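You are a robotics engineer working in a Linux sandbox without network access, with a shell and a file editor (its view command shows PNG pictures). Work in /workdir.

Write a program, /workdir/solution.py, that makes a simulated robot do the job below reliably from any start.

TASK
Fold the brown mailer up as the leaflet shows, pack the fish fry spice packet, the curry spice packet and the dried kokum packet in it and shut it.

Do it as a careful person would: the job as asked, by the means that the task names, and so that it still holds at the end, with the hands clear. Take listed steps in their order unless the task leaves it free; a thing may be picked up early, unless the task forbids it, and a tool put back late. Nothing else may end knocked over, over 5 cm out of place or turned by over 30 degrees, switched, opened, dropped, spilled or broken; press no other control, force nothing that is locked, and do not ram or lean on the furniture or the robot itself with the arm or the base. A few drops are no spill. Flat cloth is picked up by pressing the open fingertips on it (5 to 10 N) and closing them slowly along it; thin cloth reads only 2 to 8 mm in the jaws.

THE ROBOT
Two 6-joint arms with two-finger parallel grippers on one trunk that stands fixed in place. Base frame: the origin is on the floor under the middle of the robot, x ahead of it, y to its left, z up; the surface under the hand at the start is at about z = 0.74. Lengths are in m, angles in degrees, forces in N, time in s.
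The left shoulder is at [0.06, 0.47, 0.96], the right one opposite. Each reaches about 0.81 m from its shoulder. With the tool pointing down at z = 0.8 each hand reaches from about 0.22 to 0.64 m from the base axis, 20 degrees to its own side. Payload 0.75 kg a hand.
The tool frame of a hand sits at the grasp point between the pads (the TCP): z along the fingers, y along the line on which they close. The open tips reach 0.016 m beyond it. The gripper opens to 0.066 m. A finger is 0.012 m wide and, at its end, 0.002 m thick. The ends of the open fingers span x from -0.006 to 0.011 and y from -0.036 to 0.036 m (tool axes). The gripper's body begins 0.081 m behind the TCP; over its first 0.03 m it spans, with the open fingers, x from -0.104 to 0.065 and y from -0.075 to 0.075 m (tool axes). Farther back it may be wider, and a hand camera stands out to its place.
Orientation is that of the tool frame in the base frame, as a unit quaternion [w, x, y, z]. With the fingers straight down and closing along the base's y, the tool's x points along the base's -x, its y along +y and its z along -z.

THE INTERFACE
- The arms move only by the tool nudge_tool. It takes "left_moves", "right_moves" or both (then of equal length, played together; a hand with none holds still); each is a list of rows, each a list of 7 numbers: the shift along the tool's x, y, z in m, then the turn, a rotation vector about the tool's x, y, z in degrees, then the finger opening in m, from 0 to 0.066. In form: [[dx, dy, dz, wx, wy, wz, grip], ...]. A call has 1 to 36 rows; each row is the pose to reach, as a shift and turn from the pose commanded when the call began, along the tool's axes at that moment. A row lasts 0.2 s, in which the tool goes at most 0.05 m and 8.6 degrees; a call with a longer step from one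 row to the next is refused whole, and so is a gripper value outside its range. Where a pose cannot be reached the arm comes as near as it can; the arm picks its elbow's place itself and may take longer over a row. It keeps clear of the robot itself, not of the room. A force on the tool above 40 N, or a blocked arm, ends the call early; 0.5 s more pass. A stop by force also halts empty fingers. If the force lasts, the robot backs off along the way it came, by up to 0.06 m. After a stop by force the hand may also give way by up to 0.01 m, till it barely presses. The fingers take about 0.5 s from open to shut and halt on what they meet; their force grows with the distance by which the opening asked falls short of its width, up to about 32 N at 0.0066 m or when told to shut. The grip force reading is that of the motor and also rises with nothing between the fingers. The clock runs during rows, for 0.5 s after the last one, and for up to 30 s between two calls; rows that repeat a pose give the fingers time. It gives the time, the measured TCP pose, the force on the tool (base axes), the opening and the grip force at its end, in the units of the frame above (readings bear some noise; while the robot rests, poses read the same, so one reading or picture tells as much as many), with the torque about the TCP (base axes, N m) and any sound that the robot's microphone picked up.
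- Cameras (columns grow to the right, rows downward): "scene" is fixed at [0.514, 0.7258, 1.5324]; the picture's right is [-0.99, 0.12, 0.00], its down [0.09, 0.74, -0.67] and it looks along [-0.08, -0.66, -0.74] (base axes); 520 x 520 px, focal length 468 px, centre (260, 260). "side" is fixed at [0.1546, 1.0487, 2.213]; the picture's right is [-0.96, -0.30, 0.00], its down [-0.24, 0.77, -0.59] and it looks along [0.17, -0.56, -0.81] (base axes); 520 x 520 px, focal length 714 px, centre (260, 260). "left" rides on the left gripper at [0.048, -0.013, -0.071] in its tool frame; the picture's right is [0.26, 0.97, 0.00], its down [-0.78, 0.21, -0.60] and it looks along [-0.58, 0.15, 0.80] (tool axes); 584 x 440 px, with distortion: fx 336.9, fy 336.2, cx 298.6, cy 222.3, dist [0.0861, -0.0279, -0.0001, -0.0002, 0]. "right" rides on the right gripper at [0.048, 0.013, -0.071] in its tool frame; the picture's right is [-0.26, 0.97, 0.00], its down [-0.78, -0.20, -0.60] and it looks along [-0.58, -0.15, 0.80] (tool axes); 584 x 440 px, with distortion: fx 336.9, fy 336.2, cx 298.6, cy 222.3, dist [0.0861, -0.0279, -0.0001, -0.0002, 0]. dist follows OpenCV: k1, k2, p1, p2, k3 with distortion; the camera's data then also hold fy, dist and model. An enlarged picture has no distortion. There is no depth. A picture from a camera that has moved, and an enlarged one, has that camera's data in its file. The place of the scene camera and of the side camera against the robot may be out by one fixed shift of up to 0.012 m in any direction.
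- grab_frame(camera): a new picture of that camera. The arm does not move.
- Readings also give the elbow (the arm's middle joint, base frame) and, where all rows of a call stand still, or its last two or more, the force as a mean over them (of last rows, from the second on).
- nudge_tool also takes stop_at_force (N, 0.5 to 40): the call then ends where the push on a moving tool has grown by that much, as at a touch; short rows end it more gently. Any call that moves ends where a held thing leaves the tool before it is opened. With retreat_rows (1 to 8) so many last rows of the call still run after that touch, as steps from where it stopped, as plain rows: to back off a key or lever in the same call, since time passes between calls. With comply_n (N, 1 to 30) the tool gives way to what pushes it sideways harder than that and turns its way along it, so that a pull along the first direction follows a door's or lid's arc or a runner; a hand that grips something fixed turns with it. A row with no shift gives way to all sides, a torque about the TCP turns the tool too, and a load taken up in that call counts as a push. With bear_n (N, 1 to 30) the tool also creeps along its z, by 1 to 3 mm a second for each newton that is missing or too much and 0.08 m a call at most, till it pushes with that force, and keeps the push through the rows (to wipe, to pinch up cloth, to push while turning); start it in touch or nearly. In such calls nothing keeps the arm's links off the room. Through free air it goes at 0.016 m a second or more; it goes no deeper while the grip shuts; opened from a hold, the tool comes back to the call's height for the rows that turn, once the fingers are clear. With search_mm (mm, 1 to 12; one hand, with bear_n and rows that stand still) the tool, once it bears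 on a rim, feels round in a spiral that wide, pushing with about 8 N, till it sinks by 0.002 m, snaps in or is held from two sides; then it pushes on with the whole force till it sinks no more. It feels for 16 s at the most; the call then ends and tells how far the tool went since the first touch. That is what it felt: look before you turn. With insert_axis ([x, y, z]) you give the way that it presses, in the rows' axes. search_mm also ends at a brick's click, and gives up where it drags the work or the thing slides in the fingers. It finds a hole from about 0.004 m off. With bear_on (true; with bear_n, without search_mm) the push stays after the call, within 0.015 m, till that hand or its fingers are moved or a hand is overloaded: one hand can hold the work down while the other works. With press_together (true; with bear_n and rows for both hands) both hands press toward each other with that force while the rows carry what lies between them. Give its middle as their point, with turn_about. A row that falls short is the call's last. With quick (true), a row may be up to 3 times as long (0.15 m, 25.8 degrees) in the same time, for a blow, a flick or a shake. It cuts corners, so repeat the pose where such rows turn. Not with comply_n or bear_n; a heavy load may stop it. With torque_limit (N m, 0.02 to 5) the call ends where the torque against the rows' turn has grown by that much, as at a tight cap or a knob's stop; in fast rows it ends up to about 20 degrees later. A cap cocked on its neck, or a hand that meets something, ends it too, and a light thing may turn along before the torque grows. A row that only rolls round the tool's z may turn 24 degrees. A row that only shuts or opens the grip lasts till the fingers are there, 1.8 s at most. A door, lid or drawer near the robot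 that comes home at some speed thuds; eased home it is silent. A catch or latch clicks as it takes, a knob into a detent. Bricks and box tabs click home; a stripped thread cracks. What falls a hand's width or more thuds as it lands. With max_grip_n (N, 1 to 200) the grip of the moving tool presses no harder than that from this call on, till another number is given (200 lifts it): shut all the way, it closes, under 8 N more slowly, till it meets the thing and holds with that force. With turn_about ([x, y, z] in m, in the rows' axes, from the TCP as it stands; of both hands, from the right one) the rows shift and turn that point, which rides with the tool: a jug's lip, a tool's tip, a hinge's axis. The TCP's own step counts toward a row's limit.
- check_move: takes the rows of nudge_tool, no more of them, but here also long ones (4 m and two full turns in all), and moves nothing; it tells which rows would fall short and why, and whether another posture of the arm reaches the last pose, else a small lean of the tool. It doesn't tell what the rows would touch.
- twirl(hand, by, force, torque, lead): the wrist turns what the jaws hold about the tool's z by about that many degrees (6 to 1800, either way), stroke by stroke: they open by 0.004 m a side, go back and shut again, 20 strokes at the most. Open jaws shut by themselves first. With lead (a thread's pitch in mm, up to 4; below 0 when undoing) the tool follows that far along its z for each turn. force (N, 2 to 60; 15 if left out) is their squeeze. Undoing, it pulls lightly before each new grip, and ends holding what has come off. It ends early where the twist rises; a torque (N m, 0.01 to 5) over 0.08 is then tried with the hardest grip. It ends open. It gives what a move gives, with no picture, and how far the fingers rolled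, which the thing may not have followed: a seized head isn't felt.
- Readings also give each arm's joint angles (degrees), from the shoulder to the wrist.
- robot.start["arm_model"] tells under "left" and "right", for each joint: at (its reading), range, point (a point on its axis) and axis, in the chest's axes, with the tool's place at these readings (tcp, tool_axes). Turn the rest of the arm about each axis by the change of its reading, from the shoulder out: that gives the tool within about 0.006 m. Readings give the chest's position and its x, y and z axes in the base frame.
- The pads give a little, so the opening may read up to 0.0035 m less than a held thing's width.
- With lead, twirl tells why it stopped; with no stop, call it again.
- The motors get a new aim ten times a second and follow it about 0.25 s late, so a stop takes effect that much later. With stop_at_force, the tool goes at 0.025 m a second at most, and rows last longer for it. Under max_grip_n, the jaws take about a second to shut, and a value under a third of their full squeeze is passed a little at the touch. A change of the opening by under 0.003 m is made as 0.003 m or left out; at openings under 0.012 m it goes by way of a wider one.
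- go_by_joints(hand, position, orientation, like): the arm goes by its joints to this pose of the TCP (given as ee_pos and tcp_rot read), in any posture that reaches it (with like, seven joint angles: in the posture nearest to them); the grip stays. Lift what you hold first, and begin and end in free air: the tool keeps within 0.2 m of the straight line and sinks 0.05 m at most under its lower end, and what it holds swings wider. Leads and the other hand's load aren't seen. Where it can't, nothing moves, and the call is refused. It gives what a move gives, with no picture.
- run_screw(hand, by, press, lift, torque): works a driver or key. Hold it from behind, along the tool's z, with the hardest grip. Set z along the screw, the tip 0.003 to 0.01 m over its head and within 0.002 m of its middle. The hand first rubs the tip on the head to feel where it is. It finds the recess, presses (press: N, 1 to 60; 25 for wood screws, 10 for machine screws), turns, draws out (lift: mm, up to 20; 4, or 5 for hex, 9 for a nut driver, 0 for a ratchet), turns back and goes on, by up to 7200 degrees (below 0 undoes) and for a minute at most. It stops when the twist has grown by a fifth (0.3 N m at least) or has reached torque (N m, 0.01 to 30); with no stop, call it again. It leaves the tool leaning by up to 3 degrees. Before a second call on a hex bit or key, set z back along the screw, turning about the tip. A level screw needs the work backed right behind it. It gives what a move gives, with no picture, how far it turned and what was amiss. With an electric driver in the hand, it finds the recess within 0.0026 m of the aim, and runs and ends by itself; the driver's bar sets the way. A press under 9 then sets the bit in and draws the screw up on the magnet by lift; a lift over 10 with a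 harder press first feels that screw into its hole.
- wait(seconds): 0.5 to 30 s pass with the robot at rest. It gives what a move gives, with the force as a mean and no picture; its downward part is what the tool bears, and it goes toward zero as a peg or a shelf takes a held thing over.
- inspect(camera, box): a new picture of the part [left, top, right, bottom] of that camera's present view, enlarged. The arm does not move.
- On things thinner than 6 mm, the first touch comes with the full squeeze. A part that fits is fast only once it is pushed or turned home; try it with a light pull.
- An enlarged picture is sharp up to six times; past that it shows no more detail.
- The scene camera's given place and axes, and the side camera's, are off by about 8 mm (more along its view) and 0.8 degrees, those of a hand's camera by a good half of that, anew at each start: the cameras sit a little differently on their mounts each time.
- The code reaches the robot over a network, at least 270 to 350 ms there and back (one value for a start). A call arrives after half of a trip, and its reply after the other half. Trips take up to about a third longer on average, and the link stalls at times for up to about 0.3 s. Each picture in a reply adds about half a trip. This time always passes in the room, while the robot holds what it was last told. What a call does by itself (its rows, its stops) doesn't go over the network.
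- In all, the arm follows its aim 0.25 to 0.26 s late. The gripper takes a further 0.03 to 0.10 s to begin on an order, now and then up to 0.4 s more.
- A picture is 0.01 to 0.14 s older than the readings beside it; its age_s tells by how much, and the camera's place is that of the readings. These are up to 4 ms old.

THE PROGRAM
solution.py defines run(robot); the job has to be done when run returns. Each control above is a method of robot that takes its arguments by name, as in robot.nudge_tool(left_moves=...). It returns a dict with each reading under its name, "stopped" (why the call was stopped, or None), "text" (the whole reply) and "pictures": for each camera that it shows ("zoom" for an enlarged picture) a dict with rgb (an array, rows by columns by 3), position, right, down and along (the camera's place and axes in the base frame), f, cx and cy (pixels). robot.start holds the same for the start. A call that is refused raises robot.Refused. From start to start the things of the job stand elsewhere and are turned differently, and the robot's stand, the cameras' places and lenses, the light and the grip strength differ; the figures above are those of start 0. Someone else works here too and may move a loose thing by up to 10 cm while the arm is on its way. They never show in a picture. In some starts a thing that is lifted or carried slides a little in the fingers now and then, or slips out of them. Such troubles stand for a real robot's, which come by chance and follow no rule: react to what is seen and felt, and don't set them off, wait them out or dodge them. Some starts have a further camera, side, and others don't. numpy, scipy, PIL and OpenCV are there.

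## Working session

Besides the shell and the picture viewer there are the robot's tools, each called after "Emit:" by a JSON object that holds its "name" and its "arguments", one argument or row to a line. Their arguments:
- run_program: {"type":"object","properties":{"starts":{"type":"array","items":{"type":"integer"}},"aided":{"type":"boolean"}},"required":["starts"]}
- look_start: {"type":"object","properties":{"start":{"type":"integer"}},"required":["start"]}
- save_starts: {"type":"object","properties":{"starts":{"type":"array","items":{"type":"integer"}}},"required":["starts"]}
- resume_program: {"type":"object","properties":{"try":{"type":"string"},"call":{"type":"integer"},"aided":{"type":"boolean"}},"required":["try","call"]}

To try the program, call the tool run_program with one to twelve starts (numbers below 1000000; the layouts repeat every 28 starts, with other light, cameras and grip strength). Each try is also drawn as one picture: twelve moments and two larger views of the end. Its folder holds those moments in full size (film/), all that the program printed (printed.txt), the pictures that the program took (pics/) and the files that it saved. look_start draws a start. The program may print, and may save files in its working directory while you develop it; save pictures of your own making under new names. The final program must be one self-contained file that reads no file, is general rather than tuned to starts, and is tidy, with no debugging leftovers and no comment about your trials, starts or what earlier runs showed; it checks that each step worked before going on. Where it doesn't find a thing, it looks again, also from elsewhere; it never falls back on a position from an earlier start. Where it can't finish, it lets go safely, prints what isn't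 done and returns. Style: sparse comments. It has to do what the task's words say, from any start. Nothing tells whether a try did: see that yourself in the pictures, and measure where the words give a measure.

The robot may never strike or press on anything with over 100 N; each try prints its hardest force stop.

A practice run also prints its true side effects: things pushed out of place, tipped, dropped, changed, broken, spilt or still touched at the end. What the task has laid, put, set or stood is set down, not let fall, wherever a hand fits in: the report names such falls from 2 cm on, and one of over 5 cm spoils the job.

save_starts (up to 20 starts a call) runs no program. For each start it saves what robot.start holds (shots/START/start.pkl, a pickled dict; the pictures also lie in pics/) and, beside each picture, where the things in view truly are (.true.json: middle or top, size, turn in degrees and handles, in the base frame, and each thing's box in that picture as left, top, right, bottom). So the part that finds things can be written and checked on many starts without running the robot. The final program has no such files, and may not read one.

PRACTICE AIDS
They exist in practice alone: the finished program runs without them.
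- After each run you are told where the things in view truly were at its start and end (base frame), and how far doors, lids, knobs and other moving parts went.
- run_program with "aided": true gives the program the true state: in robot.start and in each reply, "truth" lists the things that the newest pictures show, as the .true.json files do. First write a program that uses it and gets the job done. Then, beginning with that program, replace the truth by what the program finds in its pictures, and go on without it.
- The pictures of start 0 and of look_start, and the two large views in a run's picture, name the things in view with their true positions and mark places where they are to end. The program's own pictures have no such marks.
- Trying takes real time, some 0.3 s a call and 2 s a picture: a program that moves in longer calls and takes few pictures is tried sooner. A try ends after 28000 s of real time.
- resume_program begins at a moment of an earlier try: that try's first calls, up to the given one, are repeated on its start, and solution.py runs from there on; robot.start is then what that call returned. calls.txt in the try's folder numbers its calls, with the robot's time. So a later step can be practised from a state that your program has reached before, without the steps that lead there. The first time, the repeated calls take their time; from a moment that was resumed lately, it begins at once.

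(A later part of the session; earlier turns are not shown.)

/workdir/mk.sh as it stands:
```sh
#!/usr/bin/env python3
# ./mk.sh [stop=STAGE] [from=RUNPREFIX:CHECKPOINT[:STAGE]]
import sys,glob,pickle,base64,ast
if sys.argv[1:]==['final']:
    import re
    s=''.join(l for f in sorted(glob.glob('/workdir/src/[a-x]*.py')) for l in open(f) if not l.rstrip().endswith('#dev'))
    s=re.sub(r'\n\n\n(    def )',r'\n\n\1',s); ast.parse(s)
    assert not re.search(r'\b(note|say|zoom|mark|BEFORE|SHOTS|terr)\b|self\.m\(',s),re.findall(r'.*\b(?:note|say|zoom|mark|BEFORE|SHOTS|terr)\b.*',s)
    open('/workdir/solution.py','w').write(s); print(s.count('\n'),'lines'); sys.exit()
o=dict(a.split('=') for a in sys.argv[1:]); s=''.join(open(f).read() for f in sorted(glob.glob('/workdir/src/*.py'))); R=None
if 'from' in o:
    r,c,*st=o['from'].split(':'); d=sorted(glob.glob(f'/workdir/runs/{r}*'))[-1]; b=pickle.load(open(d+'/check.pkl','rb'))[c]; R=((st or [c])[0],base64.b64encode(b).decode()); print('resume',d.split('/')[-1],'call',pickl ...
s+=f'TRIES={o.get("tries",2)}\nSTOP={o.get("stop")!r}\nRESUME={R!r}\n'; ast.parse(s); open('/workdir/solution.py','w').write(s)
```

View /workdir/view/a.png

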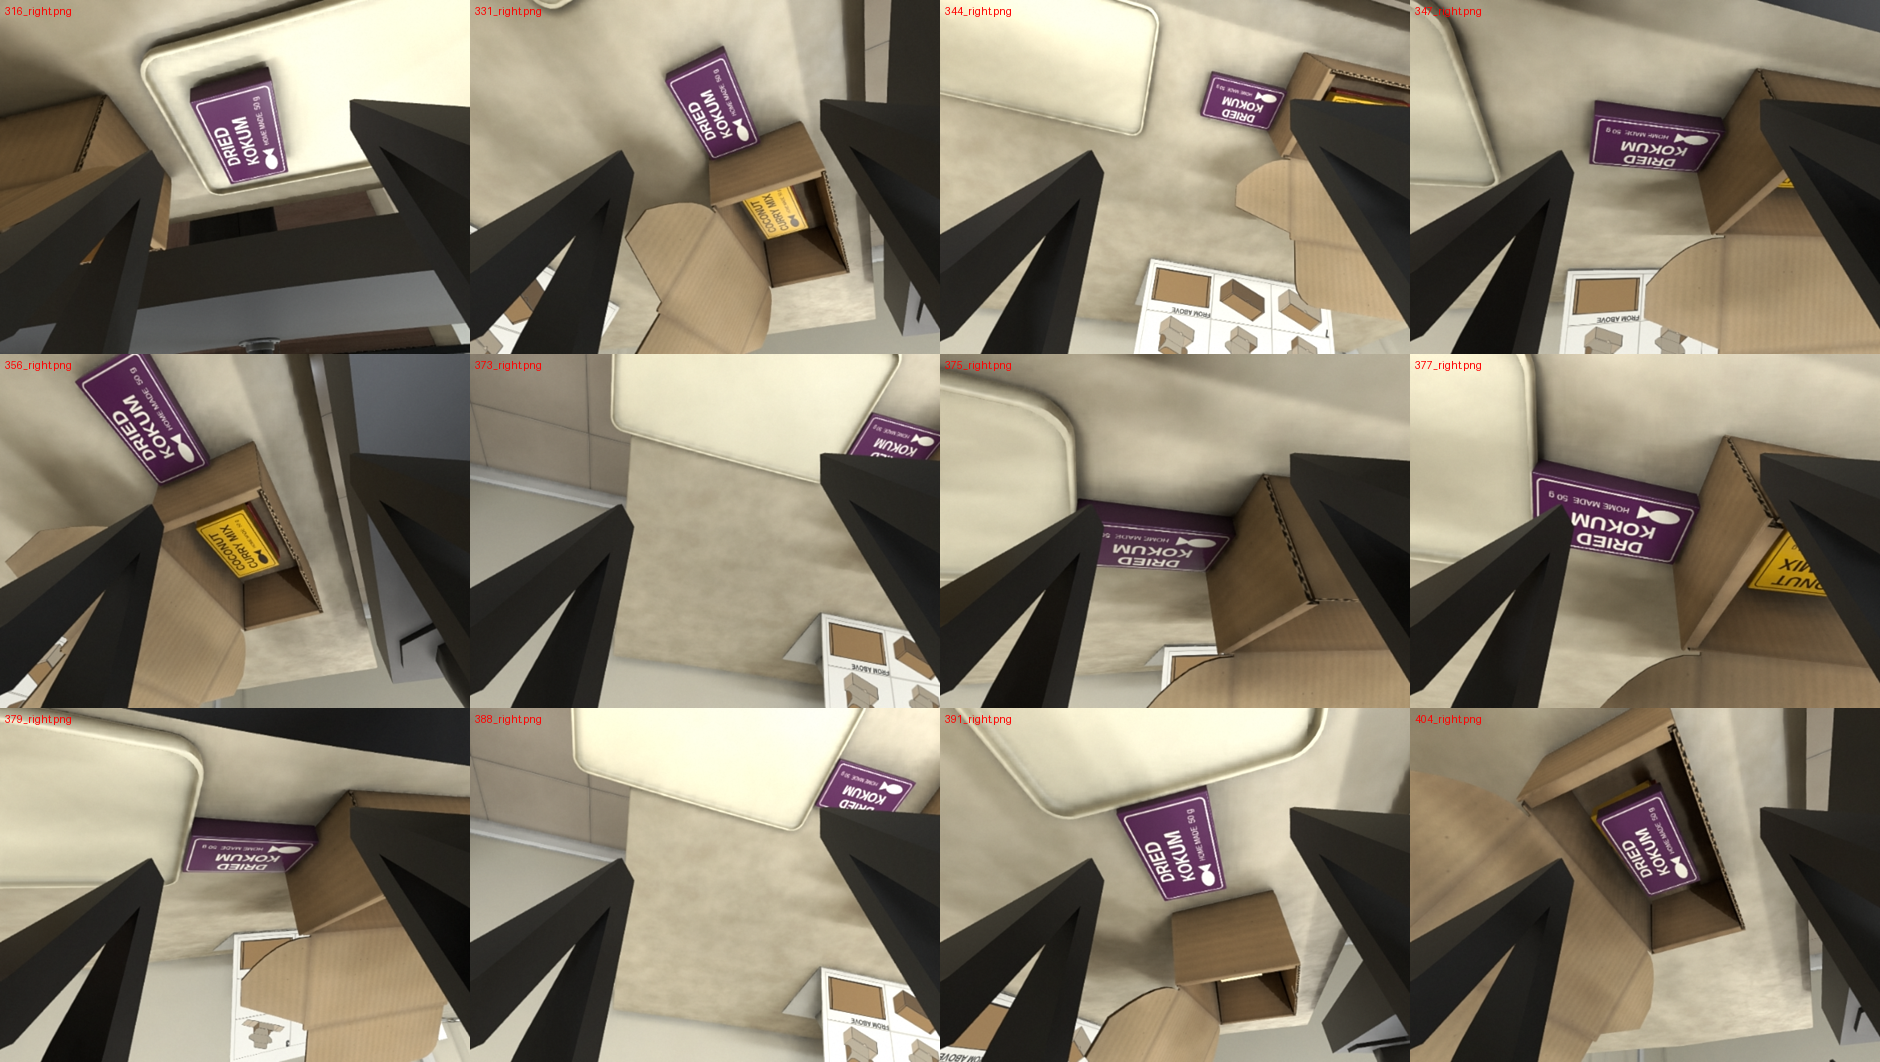

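```bash
cd /workdir && cp -r src old/src_089 && cat tools/moved.py; for r in 079 080 087 088; do python3 tools/moved.py $r | cut -c1-250; done; ./mk.sh tries=4
```

```text
import sys,glob,pickle,numpy as np
for tag in sys.argv[1:]:
  for d in sorted(glob.glob('/workdir/runs/'+tag+'*')):
    try: C=pickle.load(open(d+'/log.pkl','rb'))
    except Exception: continue
    P={}; out=[]
    for i,c in enumerate(C):
        for t in (c or {}).get('truth') or []:
            n=t['name']
            if 'packet' in n or n=='brown mailer' or 'tray' in n:
                p=np.array(t['centre'])
                if n in P and np.linalg.norm(p-P[n][0])>.02:
                    hands=[np.array(x[h+'_ee_pos']) for x in C[max(0,P[n][1]-1):i+1] if x and 'left_ee_pos' in x for h in('left','right')]
                    dist=min(np.linalg.norm(h-P[n][0]) for h in hands) if hands else 9; low=min(h[2] for h in hands) if hands else 9
                    if (dist>.06 if n!='brown mailer' else low>.83): out.append('%s %d→%d %.0fmm'%(n[:5],P[n][1]+1,i+1,np.linalg.norm(p-P[n][0])*1e3))
                P[n]=(p,i)
    if out: print(d[-12:],out)
/079_start22 ['dried 241→242 30mm']
/079_start23 ['fish  286→287 24mm', 'curry 286→287 24mm', 'dried 286→287 24mm']
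/079_start27 ['narro 294→295 32mm']
/080_start25 ['dried 362→363 21mm']
/087_start13 ['curry 405→406 56mm']
/087_start38 ['curry 416→417 20mm']
/087_start48 ['fish  327→328 26mm', 'curry 327→328 27mm', 'dried 327→328 26mm']
/087_start53 ['fish  388→389 27mm', 'curry 388→389 25mm', 'dried 388→389 28mm']
/088_start64 ['fish  241→242 30mm']
```

Emit:
{"name": "run_program", "arguments": {
  "starts": [100,107,108,112,113,114,115,116,117,118],
  "aided": true
}}

```text
start 100: the program ran to its end; ended at 792 s after 403 calls; force stops 0; side effects: none; picture: runs/090_start100/film.png
truly, at the start (base frame, m): brown mailer middle [0.308, 0.189, 0.741], turned -127.0 degrees; fish fry spice packet middle [0.586, -0.201, 0.752], turned 140.0 degrees; brown mailer inside top [0.311, 0.187, 0.743], turned -127.0 degrees; curry spice packet middle [0.521, -0.27, 0.752], turned 133.0 degrees; dried kokum packet middle [0.456, -0.339, 0.752], turned 139.0 degrees; brown mailer right back ear middle [0.304, 0.039, 0.741], turned to 0.0 degrees (shut 90.0, open 0.0); brown mailer back wall middle [0.379, 0.136, 0.741], turned to -0.0 degrees (shut 90.0, open 0.0); brown mailer right lid wing middle [0.376, -0.01, 0.741], turned to 0.0 degrees (shut 90.0, open 0.0); brown mailer lid middle [0.448, 0.085, 0.741], turned to -0.0 degrees (shut 90.0, open 0.0); narrow parcel tray middle [0.521, -0.27, 0.745], turned 137.0 degrees; brown mailer right outer wall middle [0.224, 0.077, 0.741], turned to -0.0 degrees (shut 90.0, open 0.0); brown mailer right wall top middle [0.2, 0.045, 0.741], turned to -0.0 degrees (shut 90.0, open 0.0); brown mailer right inner wall middle [0.177, 0.014, 0.741], turned to -0.0 degrees (shut 90.0, open 0.0); brown mailer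 tuck flap middle [0.514, 0.035, 0.741], turned to -0.0 degrees (shut 90.0, open 0.0); brown mailer right front ear middle [0.165, 0.143, 0.741], turned to -0.0 degrees (shut 90.0, open 0.0); brown mailer left back ear middle [0.451, 0.236, 0.741], turned to 0.0 degrees (shut 90.0, open 0.0)
truly, at the end (base frame, m): brown mailer middle [0.329, 0.115, 0.741], turned -86.0 degrees; fish fry spice packet middle [0.33, 0.121, 0.751], turned 95.0 degrees; brown mailer inside top [0.333, 0.116, 0.743], turned -86.0 degrees; curry spice packet middle [0.331, 0.116, 0.767], turned 93.0 degrees; brown mailer left wall top middle [0.321, 0.215, 0.814], turned to 91.7 degrees (shut 90.0, open 0.0); brown mailer left outer wall middle [0.321, 0.219, 0.778], turned to 89.6 degrees (shut 90.0, open 0.0); brown mailer left lid wing middle [0.324, 0.206, 0.786], turned to 93.6 degrees (shut 90.0, open 0.0); brown mailer left front ear middle [0.292, 0.213, 0.777], turned to 89.5 degrees (shut 90.0, open 0.0); brown mailer left inner wall middle [0.321, 0.211, 0.779], turned to 87.8 degrees (shut 90.0, open 0.0); brown mailer left back ear middle [0.349, 0.217, 0.776], turned to 89.5 degrees (shut 90.0, open 0.0); brown mailer right wall top middle [0.336, 0.015, 0.814], turned to 94.0 degrees (shut 90.0, open 0.0); brown mailer right outer wall middle [0.336, 0.012, 0.778], turned to 89.6 degrees (shut 90.0, open 0.0); brown mailer right front ear middle [0.307, 0.013, 0.777], turned to 89.5 degrees (shut 90.0, open 0.0); brown mailer right inner wall middle [0.336, 0.019, 0.778], turned to 85.4 degrees (shut 90.0, open 0.0); brown mailer right lid wing middle [0.338, 0.026, 0.786], turned to 94.5 degrees (shut 90.0, open 0.0); brown mailer lid middle [0.329, 0.115, 0.812], turned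 to 91.5 degrees (shut 90.0, open 0.0)
truly, parts that move: brown mailer right back ear turns from 90 (shut) to 0 (open) degrees: 0 at the start, -27.9 to 172 on the way, 89.5 at the end; brown mailer back wall turns from 90 (shut) to 0 (open) degrees: -0 at the start, -0 to 147.4 on the way, 91 at the end; brown mailer right lid wing turns from 90 (shut) to 0 (open) degrees: 0 at the start, -19.3 to 172 on the way, 94.5 at the end; brown mailer lid turns from 90 (shut) to 0 (open) degrees: -0 at the start, -57 to 91.5 on the way, 91.5 at the end; brown mailer right outer wall turns from 90 (shut) to 0 (open) degrees: -0 at the start, -0.2 to 90.3 on the way, 89.6 at the end; brown mailer right wall top turns from 90 (shut) to 0 (open) degrees: -0 at the start, -0.1 to 98.9 on the way, 94 at the end; brown mailer right inner wall turns from 90 (shut) to 0 (open) degrees: -0 at the start, -0 to 110.4 on the way, 85.4 at the end; brown mailer tuck flap turns from 90 (shut) to 0 (open) degrees: -0 at the start, -4.3 to 127.9 on the way, 88.2 at the end

start 107: the program ran to its end; ended at 731 s after 418 calls; force stops 0; side effects: none; picture: runs/090_start107/film.png
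truly, at the start (base frame, m): brown mailer middle [0.397, 0.313, 0.741], turned -111.0 degrees; fish fry spice packet middle [0.327, -0.259, 0.752], turned 6.0 degrees; brown mailer inside top [0.4, 0.312, 0.743], turned -111.0 degrees; curry spice packet middle [0.322, -0.164, 0.752], turned -1.0 degrees; dried kokum packet middle [0.317, -0.069, 0.752], turned 5.0 degrees; brown mailer back wall middle [0.479, 0.282, 0.741], turned to -0.0 degrees (shut 90.0, open 0.0); brown mailer right outer wall middle [0.347, 0.183, 0.741], turned to -0.0 degrees (shut 90.0, open 0.0); brown mailer front wall middle [0.315, 0.345, 0.741], turned to -0.0 degrees (shut 90.0, open 0.0); brown mailer right back ear middle [0.434, 0.168, 0.741], turned to 0.0 degrees (shut 90.0, open 0.0); brown mailer right front ear middle [0.272, 0.23, 0.741], turned to -0.0 degrees (shut 90.0, open 0.0); brown mailer right wall top middle [0.332, 0.145, 0.741], turned to 0.0 degrees (shut 90.0, open 0.0); brown mailer lid middle [0.56, 0.251, 0.741], turned to -0.0 degrees (shut 90.0, open 0.0); narrow parcel tray middle [0.322, -0.164, 0.745], turned 3.0 degrees; brown mailer right inner wall middle [0.319, 0.109, 0.741], turned to 0.0 degrees (shut 90.0, open 0.0); brown mailer right lid wing middle [0.516, 0.141, 0.741], turned to 0.0 degrees (shut 90.0, open 0.0); brown mailer left back ear middle [0.521, 0.397, 0.741], turned to 0.0 degrees (shut 90.0, open 0.0)
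truly, at the end (base frame, m): brown mailer middle [0.323, 0.112, 0.741], turned -89.0 degrees; fish fry spice packet middle [0.326, 0.112, 0.751], turned 93.0 degrees; brown mailer inside top [0.327, 0.113, 0.743], turned -89.0 degrees; curry spice packet middle [0.329, 0.102, 0.767], turned -87.0 degrees; dried kokum packet middle [0.335, 0.0, 0.79], turned 91.0 degrees; brown mailer right wall top middle [0.325, 0.012, 0.814], turned to 90.8 degrees (shut 90.0, open 0.0); brown mailer left wall top middle [0.32, 0.213, 0.814], turned to 91.7 degrees (shut 90.0, open 0.0); brown mailer left lid wing middle [0.402, 0.233, 0.854], turned to -3.3 degrees (shut 90.0, open 0.0); brown mailer right lid wing middle [0.41, -0.004, 0.852], turned to -9.7 degrees (shut 90.0, open 0.0); brown mailer left front ear middle [0.291, 0.212, 0.777], turned to 89.5 degrees (shut 90.0, open 0.0); brown mailer tuck flap middle [0.451, 0.115, 0.923], turned to 0.2 degrees (shut 90.0, open 0.0); brown mailer left outer wall middle [0.32, 0.216, 0.778], turned to 89.6 degrees (shut 90.0, open 0.0); brown mailer lid middle [0.404, 0.114, 0.855], turned to -34.3 degrees (shut 90.0, open 0.0); brown mailer left inner wall middle [0.32, 0.209, 0.779], turned to 87.7 degrees (shut 90.0, open 0.0); brown mailer right front ear middle [0.296, 0.012, 0.777], turned to 89.9 degrees (shut 90.0, open 0.0); brown mailer right inner wall middle [0.325, 0.016, 0.779], turned to 88.7 degrees (shut 90.0, open 0.0)
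truly, parts that move: brown mailer back wall turns from 90 (shut) to 0 (open) degrees: -0 at the start, -0 to 151.9 on the way, 89.2 at the end; brown mailer right outer wall turns from 90 (shut) to 0 (open) degrees: -0 at the start, -0 to 90.3 on the way, 89.6 at the end; brown mailer front wall turns from 90 (shut) to 0 (open) degrees: -0 at the start, -0 to 137.1 on the way, 89.5 at the end; brown mailer right back ear turns from 90 (shut) to 0 (open) degrees: 0 at the start, -45.8 to 172 on the way, 89.9 at the end; brown mailer right front ear turns from 90 (shut) to 0 (open) degrees: -0 at the start, -12.4 to 172 on the way, 89.9 at the end; brown mailer right wall top turns from 90 (shut) to 0 (open) degrees: 0 at the start, -0.2 to 99 on the way, 90.8 at the end; brown mailer lid turns from 90 (shut) to 0 (open) degrees: -0 at the start, -62.2 to 1.2 on the way, -34.3 at the end; brown mailer right inner wall turns from 90 (shut) to 0 (open) degrees: 0 at the start, -0.2 to 111.6 on the way, 88.7 at the end
TROUBLE the dried kokum packet is not to be seen
TROUBLE the dried kokum packet is not to be seen
TROUBLE the dried kokum packet is not to be seen
TROUBLE the dried kokum packet is not to be seen
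TROUBLE the dried kokum packet is not to be seen
FAILED Trouble('the dried kokum packet is not to be seen')

start 108: the program ran to its end; ended at 906 s after 444 calls; force stops 1, the hardest at 42 N; side effects: spice mailer left roll is still touched; picture: runs/090_start108/film.png
truly, at the start (base frame, m): brown mailer middle [0.358, 0.204, 0.741], turned -54.0 degrees; fish fry spice packet middle [0.406, -0.256, 0.752], turned -100.0 degrees; brown mailer inside top [0.361, 0.206, 0.743], turned -54.0 degrees; curry spice packet middle [0.498, -0.277, 0.752], turned -107.0 degrees; dried kokum packet middle [0.591, -0.298, 0.752], turned -101.0 degrees; narrow parcel tray middle [0.498, -0.277, 0.745], turned -103.0 degrees; brown mailer front wall middle [0.287, 0.153, 0.741], turned to -0.0 degrees (shut 90.0, open 0.0); brown mailer right front ear middle [0.36, 0.054, 0.741], turned to -0.0 degrees (shut 90.0, open 0.0); brown mailer right outer wall middle [0.44, 0.091, 0.741], turned to -0.0 degrees (shut 90.0, open 0.0); brown mailer right wall top middle [0.463, 0.058, 0.741], turned to 0.0 degrees (shut 90.0, open 0.0); brown mailer back wall middle [0.429, 0.256, 0.741], turned to -0.0 degrees (shut 90.0, open 0.0); brown mailer left front ear middle [0.216, 0.253, 0.741], turned to -0.0 degrees (shut 90.0, open 0.0); brown mailer right back ear middle [0.5, 0.155, 0.741], turned to 0.0 degrees (shut 90.0, open 0.0); brown mailer right inner wall middle [0.486, 0.027, 0.741], turned to 0.0 degrees (shut 90.0, open 0.0); brown mailer left outer wall middle [0.276, 0.318, 0.741], turned to -0.0 degrees (shut 90.0, open 0.0); brown mailer left back ear middle [0.356, 0.354, 0.741], turned to 0.0 degrees (shut 90.0, open 0.0)
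truly, at the end (base frame, m): brown mailer middle [0.326, 0.116, 0.742], turned -86.0 degrees; fish fry spice packet middle [0.406, -0.256, 0.752], turned -100.0 degrees; brown mailer inside top [0.33, 0.116, 0.743], turned -86.0 degrees; curry spice packet middle [0.498, -0.277, 0.752], turned -107.0 degrees; dried kokum packet middle [0.591, -0.298, 0.752], turned -101.0 degrees; brown mailer right wall top middle [0.333, 0.016, 0.815], turned to 94.0 degrees (shut 90.0, open 0.0); brown mailer left wall top middle [0.319, 0.216, 0.814], turned to 95.1 degrees (shut 90.0, open 0.0); brown mailer right outer wall middle [0.333, 0.013, 0.779], turned to 89.6 degrees (shut 90.0, open 0.0); brown mailer right inner wall middle [0.333, 0.02, 0.779], turned to 85.4 degrees (shut 90.0, open 0.0); brown mailer right front ear middle [0.304, 0.014, 0.777], turned to 89.5 degrees (shut 90.0, open 0.0); brown mailer left inner wall middle [0.319, 0.213, 0.778], turned to 85.2 degrees (shut 90.0, open 0.0); brown mailer left front ear middle [0.29, 0.214, 0.777], turned to 89.5 degrees (shut 90.0, open 0.0); brown mailer left outer wall middle [0.319, 0.219, 0.778], turned to 89.7 degrees (shut 90.0, open 0.0); brown mailer right back ear middle [0.362, 0.018, 0.777], turned to 89.5 degrees (shut 90.0, open 0.0); brown mailer left back ear middle [0.348, 0.218, 0.777], turned to 89.5 degrees (shut 90.0, open 0.0); brown mailer right lid wing middle [0.416, 0.004, 0.854], turned to -10.5 degrees (shut 90.0, open 0.0)
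truly, parts that move: brown mailer front wall turns from 90 (shut) to 0 (open) degrees: -0 at the start, -0 to 127.4 on the way, 89.7 at the end; brown mailer right front ear turns from 90 (shut) to 0 (open) degrees: -0 at the start, -1.4 to 172 on the way, 89.5 at the end; brown mailer right outer wall turns from 90 (shut) to 0 (open) degrees: -0 at the start, -0 to 90.3 on the way, 89.6 at the end; brown mailer right wall top turns from 90 (shut) to 0 (open) degrees: 0 at the start, -0.2 to 99 on the way, 94 at the end; brown mailer back wall turns from 90 (shut) to 0 (open) degrees: -0 at the start, -0 to 150.7 on the way, 89.6 at the end; brown mailer left front ear turns from 90 (shut) to 0 (open) degrees: -0 at the start, -0 to 172 on the way, 89.5 at the end; brown mailer right back ear turns from 90 (shut) to 0 (open) degrees: 0 at the start, -38.8 to 172 on the way, 89.5 at the end; brown mailer right inner wall turns from 90 (shut) to 0 (open) degrees: 0 at the start, 0 to 108.5 on the way, 85.4 at the end
TROUBLE the right side wall is not rolled over
TROUBLE the right side wall does not latch
TROUBLE the right side wall does not latch
TROUBLE a move was cut short
TROUBLE the right side wall does not latch
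FAILED Trouble('the right side wall does not latch')

start 112: the program ran to its end; ended at 680 s after 343 calls; force stops 0; side effects: none; picture: runs/090_start112/film.png
truly, at the start (base frame, m): brown mailer middle [0.381, 0.212, 0.741], turned -76.0 degrees; fish fry spice packet middle [0.361, -0.252, 0.752], turned -93.0 degrees; brown mailer inside top [0.385, 0.213, 0.743], turned -76.0 degrees; curry spice packet middle [0.455, -0.262, 0.752], turned -100.0 degrees; dried kokum packet middle [0.55, -0.272, 0.752], turned -94.0 degrees; brown mailer right front ear middle [0.328, 0.071, 0.741], turned to -0.0 degrees (shut 90.0, open 0.0); brown mailer front wall middle [0.296, 0.19, 0.741], turned to -0.0 degrees (shut 90.0, open 0.0); brown mailer right outer wall middle [0.416, 0.076, 0.741], turned to -0.0 degrees (shut 90.0, open 0.0); brown mailer right wall top middle [0.425, 0.037, 0.741], turned to 0.0 degrees (shut 90.0, open 0.0); brown mailer right inner wall middle [0.435, 0.0, 0.741], turned to 0.0 degrees (shut 90.0, open 0.0); narrow parcel tray middle [0.455, -0.262, 0.745], turned -96.0 degrees; brown mailer right back ear middle [0.495, 0.114, 0.741], turned to 0.0 degrees (shut 90.0, open 0.0); brown mailer left front ear middle [0.267, 0.309, 0.741], turned to -0.0 degrees (shut 90.0, open 0.0); brown mailer back wall middle [0.467, 0.233, 0.741], turned to -0.0 degrees (shut 90.0, open 0.0); brown mailer left outer wall middle [0.347, 0.347, 0.741], turned to -0.0 degrees (shut 90.0, open 0.0); brown mailer right lid wing middle [0.579, 0.139, 0.741], turned to 0.0 degrees (shut 90.0, open 0.0)
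truly, at the end (base frame, m): brown mailer middle [0.324, 0.113, 0.741], turned -87.0 degrees; fish fry spice packet middle [0.325, 0.117, 0.751], turned -88.0 degrees; brown mailer inside top [0.328, 0.113, 0.743], turned -87.0 degrees; curry spice packet middle [0.325, 0.113, 0.767], turned -88.0 degrees; dried kokum packet middle [0.325, 0.112, 0.783], turned -87.0 degrees; brown mailer left wall top middle [0.319, 0.213, 0.814], turned to 92.0 degrees (shut 90.0, open 0.0); brown mailer left outer wall middle [0.319, 0.216, 0.778], turned to 89.6 degrees (shut 90.0, open 0.0); brown mailer left lid wing middle [0.322, 0.203, 0.786], turned to 93.6 degrees (shut 90.0, open 0.0); brown mailer left front ear middle [0.29, 0.211, 0.777], turned to 89.5 degrees (shut 90.0, open 0.0); brown mailer left inner wall middle [0.319, 0.209, 0.779], turned to 87.4 degrees (shut 90.0, open 0.0); brown mailer left back ear middle [0.347, 0.214, 0.776], turned to 89.5 degrees (shut 90.0, open 0.0); narrow parcel tray middle [0.455, -0.262, 0.745], turned -96.0 degrees; brown mailer right wall top middle [0.33, 0.013, 0.814], turned to 93.8 degrees (shut 90.0, open 0.0); brown mailer right outer wall middle [0.33, 0.009, 0.778], turned to 89.6 degrees (shut 90.0, open 0.0); brown mailer right front ear middle [0.3, 0.011, 0.777], turned to 89.5 degrees (shut 90.0, open 0.0); brown mailer right inner wall middle [0.329, 0.017, 0.778], turned to 85.6 degrees (shut 90.0, open 0.0)
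truly, parts that move: brown mailer right front ear turns from 90 (shut) to 0 (open) degrees: -0 at the start, -11 to 172 on the way, 89.5 at the end; brown mailer front wall turns from 90 (shut) to 0 (open) degrees: -0 at the start, -0 to 136 on the way, 89.3 at the end; brown mailer right outer wall turns from 90 (shut) to 0 (open) degrees: -0 at the start, -0.1 to 90.3 on the way, 89.6 at the end; brown mailer right wall top turns from 90 (shut) to 0 (open) degrees: 0 at the start, -0.2 to 99 on the way, 93.8 at the end; brown mailer right inner wall turns from 90 (shut) to 0 (open) degrees: 0 at the start, 0 to 110.5 on the way, 85.6 at the end; brown mailer right back ear turns from 90 (shut) to 0 (open) degrees: 0 at the start, -39.4 to 172 on the way, 89.5 at the end; brown mailer left front ear turns from 90 (shut) to 0 (open) degrees: -0 at the start, -2.5 to 172 on the way, 89.5 at the end; brown mailer back wall turns from 90 (shut) to 0 (open) degrees: -0 at the start, -0 to 150.4 on the way, 91 at the end

start 113: the program ran to its end; ended at 686 s after 351 calls; force stops 0; side effects: none; picture: runs/090_start113/film.png
truly, at the start (base frame, m): brown mailer middle [0.398, 0.211, 0.741], turned -61.0 degrees; fish fry spice packet middle [0.425, -0.15, 0.752], turned -128.0 degrees; brown mailer inside top [0.402, 0.213, 0.743], turned -61.0 degrees; curry spice packet middle [0.497, -0.212, 0.752], turned -135.0 degrees; dried kokum packet middle [0.569, -0.275, 0.752], turned -129.0 degrees; brown mailer front wall middle [0.321, 0.169, 0.741], turned to -0.0 degrees (shut 90.0, open 0.0); narrow parcel tray middle [0.497, -0.212, 0.745], turned -131.0 degrees; brown mailer right front ear middle [0.382, 0.062, 0.741],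 turned to -0.0 degrees (shut 90.0, open 0.0); brown mailer left front ear middle [0.263, 0.277, 0.741], turned to -0.0 degrees (shut 90.0, open 0.0); brown mailer right inner wall middle [0.504, 0.02, 0.741], turned to 0.0 degrees (shut 90.0, open 0.0); brown mailer right wall top middle [0.485, 0.054, 0.741], turned to 0.0 degrees (shut 90.0, open 0.0); brown mailer right outer wall middle [0.466, 0.089, 0.741], turned to -0.0 degrees (shut 90.0, open 0.0); brown mailer left outer wall middle [0.331, 0.334, 0.741], turned to -0.0 degrees (shut 90.0, open 0.0); brown mailer back wall middle [0.476, 0.254, 0.741], turned to -0.0 degrees (shut 90.0, open 0.0); brown mailer left wall top middle [0.312, 0.369, 0.741], turned to 0.0 degrees (shut 90.0, open 0.0); brown mailer right back ear middle [0.533, 0.146, 0.741], turned to 0.0 degrees (shut 90.0, open 0.0)
truly, at the end (base frame, m): brown mailer middle [0.321, 0.114, 0.741], turned -88.0 degrees; fish fry spice packet middle [0.32, 0.118, 0.751], turned -87.0 degrees; brown mailer inside top [0.325, 0.114, 0.743], turned -88.0 degrees; curry spice packet middle [0.32, 0.109, 0.767], turned -87.0 degrees; dried kokum packet middle [0.32, 0.112, 0.783], turned -88.0 degrees; brown mailer left wall top middle [0.317, 0.214, 0.814], turned to 91.3 degrees (shut 90.0, open 0.0); brown mailer left outer wall middle [0.317, 0.217, 0.778], turned to 89.6 degrees (shut 90.0, open 0.0); brown mailer left lid wing middle [0.319, 0.204, 0.787], turned to 93.4 degrees (shut 90.0, open 0.0); brown mailer left front ear middle [0.288, 0.213, 0.777], turned to 89.5 degrees (shut 90.0, open 0.0); brown mailer left inner wall middle [0.317, 0.21, 0.779], turned to 88.2 degrees (shut 90.0, open 0.0); brown mailer left back ear middle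 [0.345, 0.215, 0.776], turned to 89.5 degrees (shut 90.0, open 0.0); brown mailer right wall top middle [0.325, 0.014, 0.814], turned to 93.8 degrees (shut 90.0, open 0.0); brown mailer right outer wall middle [0.325, 0.011, 0.778], turned to 89.6 degrees (shut 90.0, open 0.0); narrow parcel tray middle [0.497, -0.212, 0.745], turned -131.0 degrees; brown mailer right front ear middle [0.295, 0.013, 0.777], turned to 89.5 degrees (shut 90.0, open 0.0); brown mailer right lid wing middle [0.326, 0.024, 0.787], turned to 94.3 degrees (shut 90.0, open 0.0)
truly, parts that move: brown mailer front wall turns from 90 (shut) to 0 (open) degrees: -0 at the start, -0 to 137.3 on the way, 89.3 at the end; brown mailer right front ear turns from 90 (shut) to 0 (open) degrees: -0 at the start, -10.8 to 172 on the way, 89.5 at the end; brown mailer left front ear turns from 90 (shut) to 0 (open) degrees: -0 at the start, -4.9 to 172 on the way, 89.5 at the end; brown mailer right inner wall turns from 90 (shut) to 0 (open) degrees: 0 at the start, 0 to 110.5 on the way, 85.6 at the end; brown mailer right wall top turns from 90 (shut) to 0 (open) degrees: 0 at the start, -0.2 to 98.8 on the way, 93.8 at the end; brown mailer right outer wall turns from 90 (shut) to 0 (open) degrees: -0 at the start, -0 to 90.3 on the way, 89.6 at the end; brown mailer left outer wall turns from 90 (shut) to 0 (open) degrees: -0 at the start, -0.1 to 90.4 on the way, 89.6 at the end; brown mailer back wall turns from 90 (shut) to 0 (open) degrees: -0 at the start, -0 to 150.8 on the way, 91 at the end

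start 114: the program ran to its end; ended at 1008 s after 583 calls; force stops 0; side effects: none; picture: runs/090_start114/film.png
truly, at the start (base frame, m): brown mailer middle [0.364, 0.18, 0.741], turned -88.0 degrees; fish fry spice packet middle [0.482, -0.341, 0.752], turned 43.0 degrees; brown mailer inside top [0.368, 0.18, 0.743], turned -88.0 degrees; curry spice packet middle [0.42, -0.269, 0.752], turned 36.0 degrees; dried kokum packet middle [0.359, -0.197, 0.752], turned 42.0 degrees; narrow parcel tray middle [0.42, -0.269, 0.745], turned 40.0 degrees; brown mailer front wall middle [0.277, 0.178, 0.741], turned to -0.0 degrees (shut 90.0, open 0.0); brown mailer right front ear middle [0.281, 0.055, 0.741], turned to -0.0 degrees (shut 90.0, open 0.0); brown mailer right outer wall middle [0.368, 0.04, 0.741], turned to -0.0 degrees (shut 90.0, open 0.0); brown mailer right wall top middle [0.37, 0.001, 0.741], turned to 0.0 degrees (shut 90.0, open 0.0); brown mailer back wall middle [0.452, 0.183, 0.741], turned to -0.0 degrees (shut 90.0, open 0.0); brown mailer right back ear middle [0.454, 0.06, 0.741], turned to 0.0 degrees (shut 90.0, open 0.0); brown mailer right inner wall middle [0.371, -0.038, 0.741], turned to 0.0 degrees (shut 90.0, open 0.0); brown mailer left front ear middle [0.274, 0.3, 0.741], turned to -0.0 degrees (shut 90.0, open 0.0); brown mailer left outer wall middle [0.36, 0.32, 0.741], turned to -0.0 degrees (shut 90.0, open 0.0); brown mailer left back ear middle [0.447, 0.306, 0.741], turned to 0.0 degrees (shut 90.0, open 0.0)
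truly, at the end (base frame, m): brown mailer middle [0.325, 0.116, 0.741], turned -86.0 degrees; fish fry spice packet middle [0.326, 0.12, 0.751], turned 94.0 degrees; brown mailer inside top [0.329, 0.117, 0.743], turned -86.0 degrees; curry spice packet middle [0.327, 0.114, 0.767], turned 92.0 degrees; dried kokum packet middle [0.327, 0.118, 0.783], turned 93.0 degrees; brown mailer left wall top middle [0.319, 0.216, 0.814], turned to 91.0 degrees (shut 90.0, open 0.0); brown mailer left outer wall middle [0.318, 0.22, 0.778], turned to 89.6 degrees (shut 90.0, open 0.0); brown mailer left lid wing middle [0.32, 0.207, 0.789], turned to 93.7 degrees (shut 90.0, open 0.0); brown mailer left inner wall middle [0.319, 0.213, 0.779], turned to 88.4 degrees (shut 90.0, open 0.0); brown mailer left front ear middle [0.29, 0.214, 0.777], turned to 89.5 degrees (shut 90.0, open 0.0); brown mailer left back ear middle [0.347, 0.218, 0.776], turned to 89.5 degrees (shut 90.0, open 0.0); narrow parcel tray middle [0.425, -0.268, 0.745], turned 41.0 degrees; brown mailer right wall top middle [0.332, 0.016, 0.814], turned to 93.4 degrees (shut 90.0, open 0.0); brown mailer right front ear middle [0.303, 0.015, 0.777], turned to 89.5 degrees (shut 90.0, open 0.0); brown mailer right outer wall middle [0.332, 0.013, 0.778], turned to 89.6 degrees (shut 90.0, open 0.0); brown mailer right lid wing middle [0.332, 0.026, 0.789], turned to 92.8 degrees (shut 90.0, open 0.0)
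truly, parts that move: brown mailer front wall turns from 90 (shut) to 0 (open) degrees: -0 at the start, -0 to 137.4 on the way, 89.3 at the end; brown mailer right front ear turns from 90 (shut) to 0 (open) degrees: -0 at the start, -7.9 to 172 on the way, 89.5 at the end; brown mailer right outer wall turns from 90 (shut) to 0 (open) degrees: -0 at the start, -0 to 90.3 on the way, 89.6 at the end; brown mailer right wall top turns from 90 (shut) to 0 (open) degrees: 0 at the start, -0.1 to 99 on the way, 93.4 at the end; brown mailer back wall turns from 90 (shut) to 0 (open) degrees: -0 at the start, -0 to 150.3 on the way, 91 at the end; brown mailer right back ear turns from 90 (shut) to 0 (open) degrees: 0 at the start, -37.7 to 172 on the way, 89.5 at the end; brown mailer right inner wall turns from 90 (shut) to 0 (open) degrees: 0 at the start, 0 to 111.3 on the way, 85.8 at the end; brown mailer left front ear turns from 90 (shut) to 0 (open) degrees: -0 at the start, -5.4 to 172 on the way, 89.5 at the end
TROUBLE the curry packet is not to be seen
TROUBLE the curry packet is not to be seen
TROUBLE the curry packet is not to be seen
TROUBLE the right hand cannot reach [ 0.33 -0.17  0.83]

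start 115: the program ran to its end; ended at 695 s after 363 calls; force stops 0; side effects: none; picture: runs/090_start115/film.png
truly, at the start (base frame, m): brown mailer middle [0.4, 0.159, 0.741], turned -69.0 degrees; fish fry spice packet middle [0.419, -0.285, 0.752], turned -94.0 degrees; brown mailer inside top [0.404, 0.16, 0.743], turned -69.0 degrees; curry spice packet middle [0.513, -0.296, 0.752], turned -101.0 degrees; dried kokum packet middle [0.607, -0.308, 0.752], turned -95.0 degrees; brown mailer front wall middle [0.318, 0.127, 0.741], turned to -0.0 degrees (shut 90.0, open 0.0); brown mailer right front ear middle [0.364, 0.013, 0.741], turned to -0.0 degrees (shut 90.0, open 0.0); brown mailer right outer wall middle [0.451, 0.028, 0.741], turned to -0.0 degrees (shut 90.0, open 0.0); brown mailer right wall top middle [0.465, -0.009, 0.741], turned to 0.0 degrees (shut 90.0, open 0.0); brown mailer right inner wall middle [0.479, -0.045, 0.741], turned to 0.0 degrees (shut 90.0, open 0.0); brown mailer left front ear middle [0.275, 0.242, 0.741], turned to -0.0 degrees (shut 90.0, open 0.0); brown mailer back wall middle [0.482, 0.191, 0.741], turned to -0.0 degrees (shut 90.0, open 0.0); narrow parcel tray middle [0.513, -0.296, 0.745], turned -97.0 degrees; brown mailer right back ear middle [0.525, 0.076, 0.741], turned to 0.0 degrees (shut 90.0, open 0.0); brown mailer left outer wall middle [0.349, 0.289, 0.741], turned to -0.0 degrees (shut 90.0, open 0.0); brown mailer left back ear middle [0.436, 0.304, 0.741], turned to 0.0 degrees (shut 90.0, open 0.0)
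truly, at the end (base frame, m): brown mailer middle [0.337, 0.115, 0.741], turned -84.0 degrees; fish fry spice packet middle [0.336, 0.12, 0.751], turned -84.0 degrees; brown mailer inside top [0.341, 0.115, 0.743], turned -84.0 degrees; curry spice packet middle [0.337, 0.116, 0.767], turned -84.0 degrees; dried kokum packet middle [0.334, 0.117, 0.783], turned -83.0 degrees; brown mailer left wall top middle [0.327, 0.215, 0.814], turned to 91.9 degrees (shut 90.0, open 0.0); brown mailer left outer wall middle [0.326, 0.218, 0.778], turned to 89.6 degrees (shut 90.0, open 0.0); brown mailer left lid wing middle [0.33, 0.205, 0.786], turned to 93.9 degrees (shut 90.0, open 0.0); brown mailer left front ear middle [0.298, 0.212, 0.777], turned to 89.5 degrees (shut 90.0, open 0.0); brown mailer left inner wall middle [0.327, 0.211, 0.779], turned to 87.6 degrees (shut 90.0, open 0.0); brown mailer left back ear middle [0.355, 0.218, 0.776], turned to 89.5 degrees (shut 90.0, open 0.0); brown mailer right wall top middle [0.347, 0.015, 0.814], turned to 93.3 degrees (shut 90.0, open 0.0); brown mailer right front ear middle [0.318, 0.012, 0.777], turned to 89.5 degrees (shut 90.0, open 0.0); brown mailer right outer wall middle [0.348, 0.012, 0.778], turned to 89.6 degrees (shut 90.0, open 0.0); brown mailer right inner wall middle [0.347, 0.019, 0.779], turned to 86.2 degrees (shut 90.0, open 0.0); brown mailer lid middle [0.337, 0.115, 0.812], turned to 91.5 degrees (shut 90.0, open 0.0)
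truly, parts that move: brown mailer front wall turns from 90 (shut) to 0 (open) degrees: -0 at the start, -0 to 138.5 on the way, 89.3 at the end; brown mailer right front ear turns from 90 (shut) to 0 (open) degrees: -0 at the start, -7.3 to 172 on the way, 89.5 at the end; brown mailer right outer wall turns from 90 (shut) to 0 (open) degrees: -0 at the start, -0.2 to 90.3 on the way, 89.6 at the end; brown mailer right wall top turns from 90 (shut) to 0 (open) degrees: 0 at the start, -0.2 to 99.2 on the way, 93.3 at the end; brown mailer right inner wall turns from 90 (shut) to 0 (open) degrees: 0 at the start, 0 to 110.3 on the way, 86.2 at the end; brown mailer left front ear turns from 90 (shut) to 0 (open) degrees: -0 at the start, -8.4 to 172 on the way, 89.5 at the end; brown mailer back wall turns from 90 (shut) to 0 (open) degrees: -0 at the start, -0 to 150.4 on the way, 91 at the end; brown mailer right back ear turns from 90 (shut) to 0 (open) degrees: 0 at the start, -37.4 to 172 on the way, 89.5 at the end

start 116: the program ran to its end; ended at 723 s after 361 calls; force stops 0; side effects: none; picture: runs/090_start116/film.png
truly, at the start (base frame, m): brown mailer middle [0.293, 0.215, 0.741], turned -60.0 degrees; fish fry spice packet middle [0.44, -0.294, 0.752], turned 39.0 degrees; brown mailer inside top [0.296, 0.217, 0.743], turned -60.0 degrees; curry spice packet middle [0.384, -0.217, 0.752], turned 32.0 degrees; dried kokum packet middle [0.328, -0.141, 0.752], turned 38.0 degrees; narrow parcel tray middle [0.384, -0.217, 0.745], turned 36.0 degrees; brown mailer right inner wall middle [0.402, 0.026, 0.741], turned to 0.0 degrees (shut 90.0, open 0.0); brown mailer right wall top middle [0.382, 0.059, 0.741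], turned to 0.0 degrees (shut 90.0, open 0.0); brown mailer right outer wall middle [0.362, 0.094, 0.741], turned to -0.0 degrees (shut 90.0, open 0.0); brown mailer right front ear middle [0.279, 0.066, 0.741], turned to -0.0 degrees (shut 90.0, open 0.0); brown mailer right back ear middle [0.429, 0.152, 0.741], turned to 0.0 degrees (shut 90.0, open 0.0); brown mailer front wall middle [0.217, 0.172, 0.741], turned to -0.0 degrees (shut 90.0, open 0.0); brown mailer back wall middle [0.369, 0.259, 0.741], turned to -0.0 degrees (shut 90.0, open 0.0); brown mailer right lid wing middle [0.502, 0.199, 0.741], turned to 0.0 degrees (shut 90.0, open 0.0); brown mailer lid middle [0.444, 0.302, 0.741], turned to -0.0 degrees (shut 90.0, open 0.0); brown mailer left front ear middle [0.156, 0.279, 0.741], turned to -0.0 degrees (shut 90.0, open 0.0)
truly, at the end (base frame, m): brown mailer middle [0.316, 0.115, 0.741], turned -88.0 degrees; fish fry spice packet middle [0.316, 0.118, 0.751], turned 93.0 degrees; brown mailer inside top [0.32, 0.115, 0.743], turned -88.0 degrees; curry spice packet middle [0.315, 0.115, 0.767], turned 93.0 degrees; dried kokum packet middle [0.314, 0.115, 0.783], turned 92.0 degrees; brown mailer left wall top middle [0.312, 0.215, 0.814], turned to 91.6 degrees (shut 90.0, open 0.0); narrow parcel tray middle [0.384, -0.217, 0.745], turned 36.0 degrees; brown mailer left outer wall middle [0.312, 0.218, 0.778], turned to 89.6 degrees (shut 90.0, open 0.0); brown mailer left lid wing middle [0.315, 0.205, 0.786], turned to 93.7 degrees (shut 90.0, open 0.0); brown mailer left front ear middle [0.283, 0.214, 0.777], turned to 89.5 degrees (shut 90.0, open 0.0); brown mailer left inner wall middle [0.313, 0.211, 0.779], turned to 87.8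 degrees (shut 90.0, open 0.0); brown mailer left back ear middle [0.34, 0.216, 0.776], turned to 89.5 degrees (shut 90.0, open 0.0); brown mailer right wall top middle [0.321, 0.015, 0.814], turned to 93.1 degrees (shut 90.0, open 0.0); brown mailer right outer wall middle [0.321, 0.011, 0.778], turned to 89.6 degrees (shut 90.0, open 0.0); brown mailer right front ear middle [0.292, 0.014, 0.777], turned to 89.5 degrees (shut 90.0, open 0.0); brown mailer right lid wing middle [0.323, 0.024, 0.786], turned to 92.5 degrees (shut 90.0, open 0.0)
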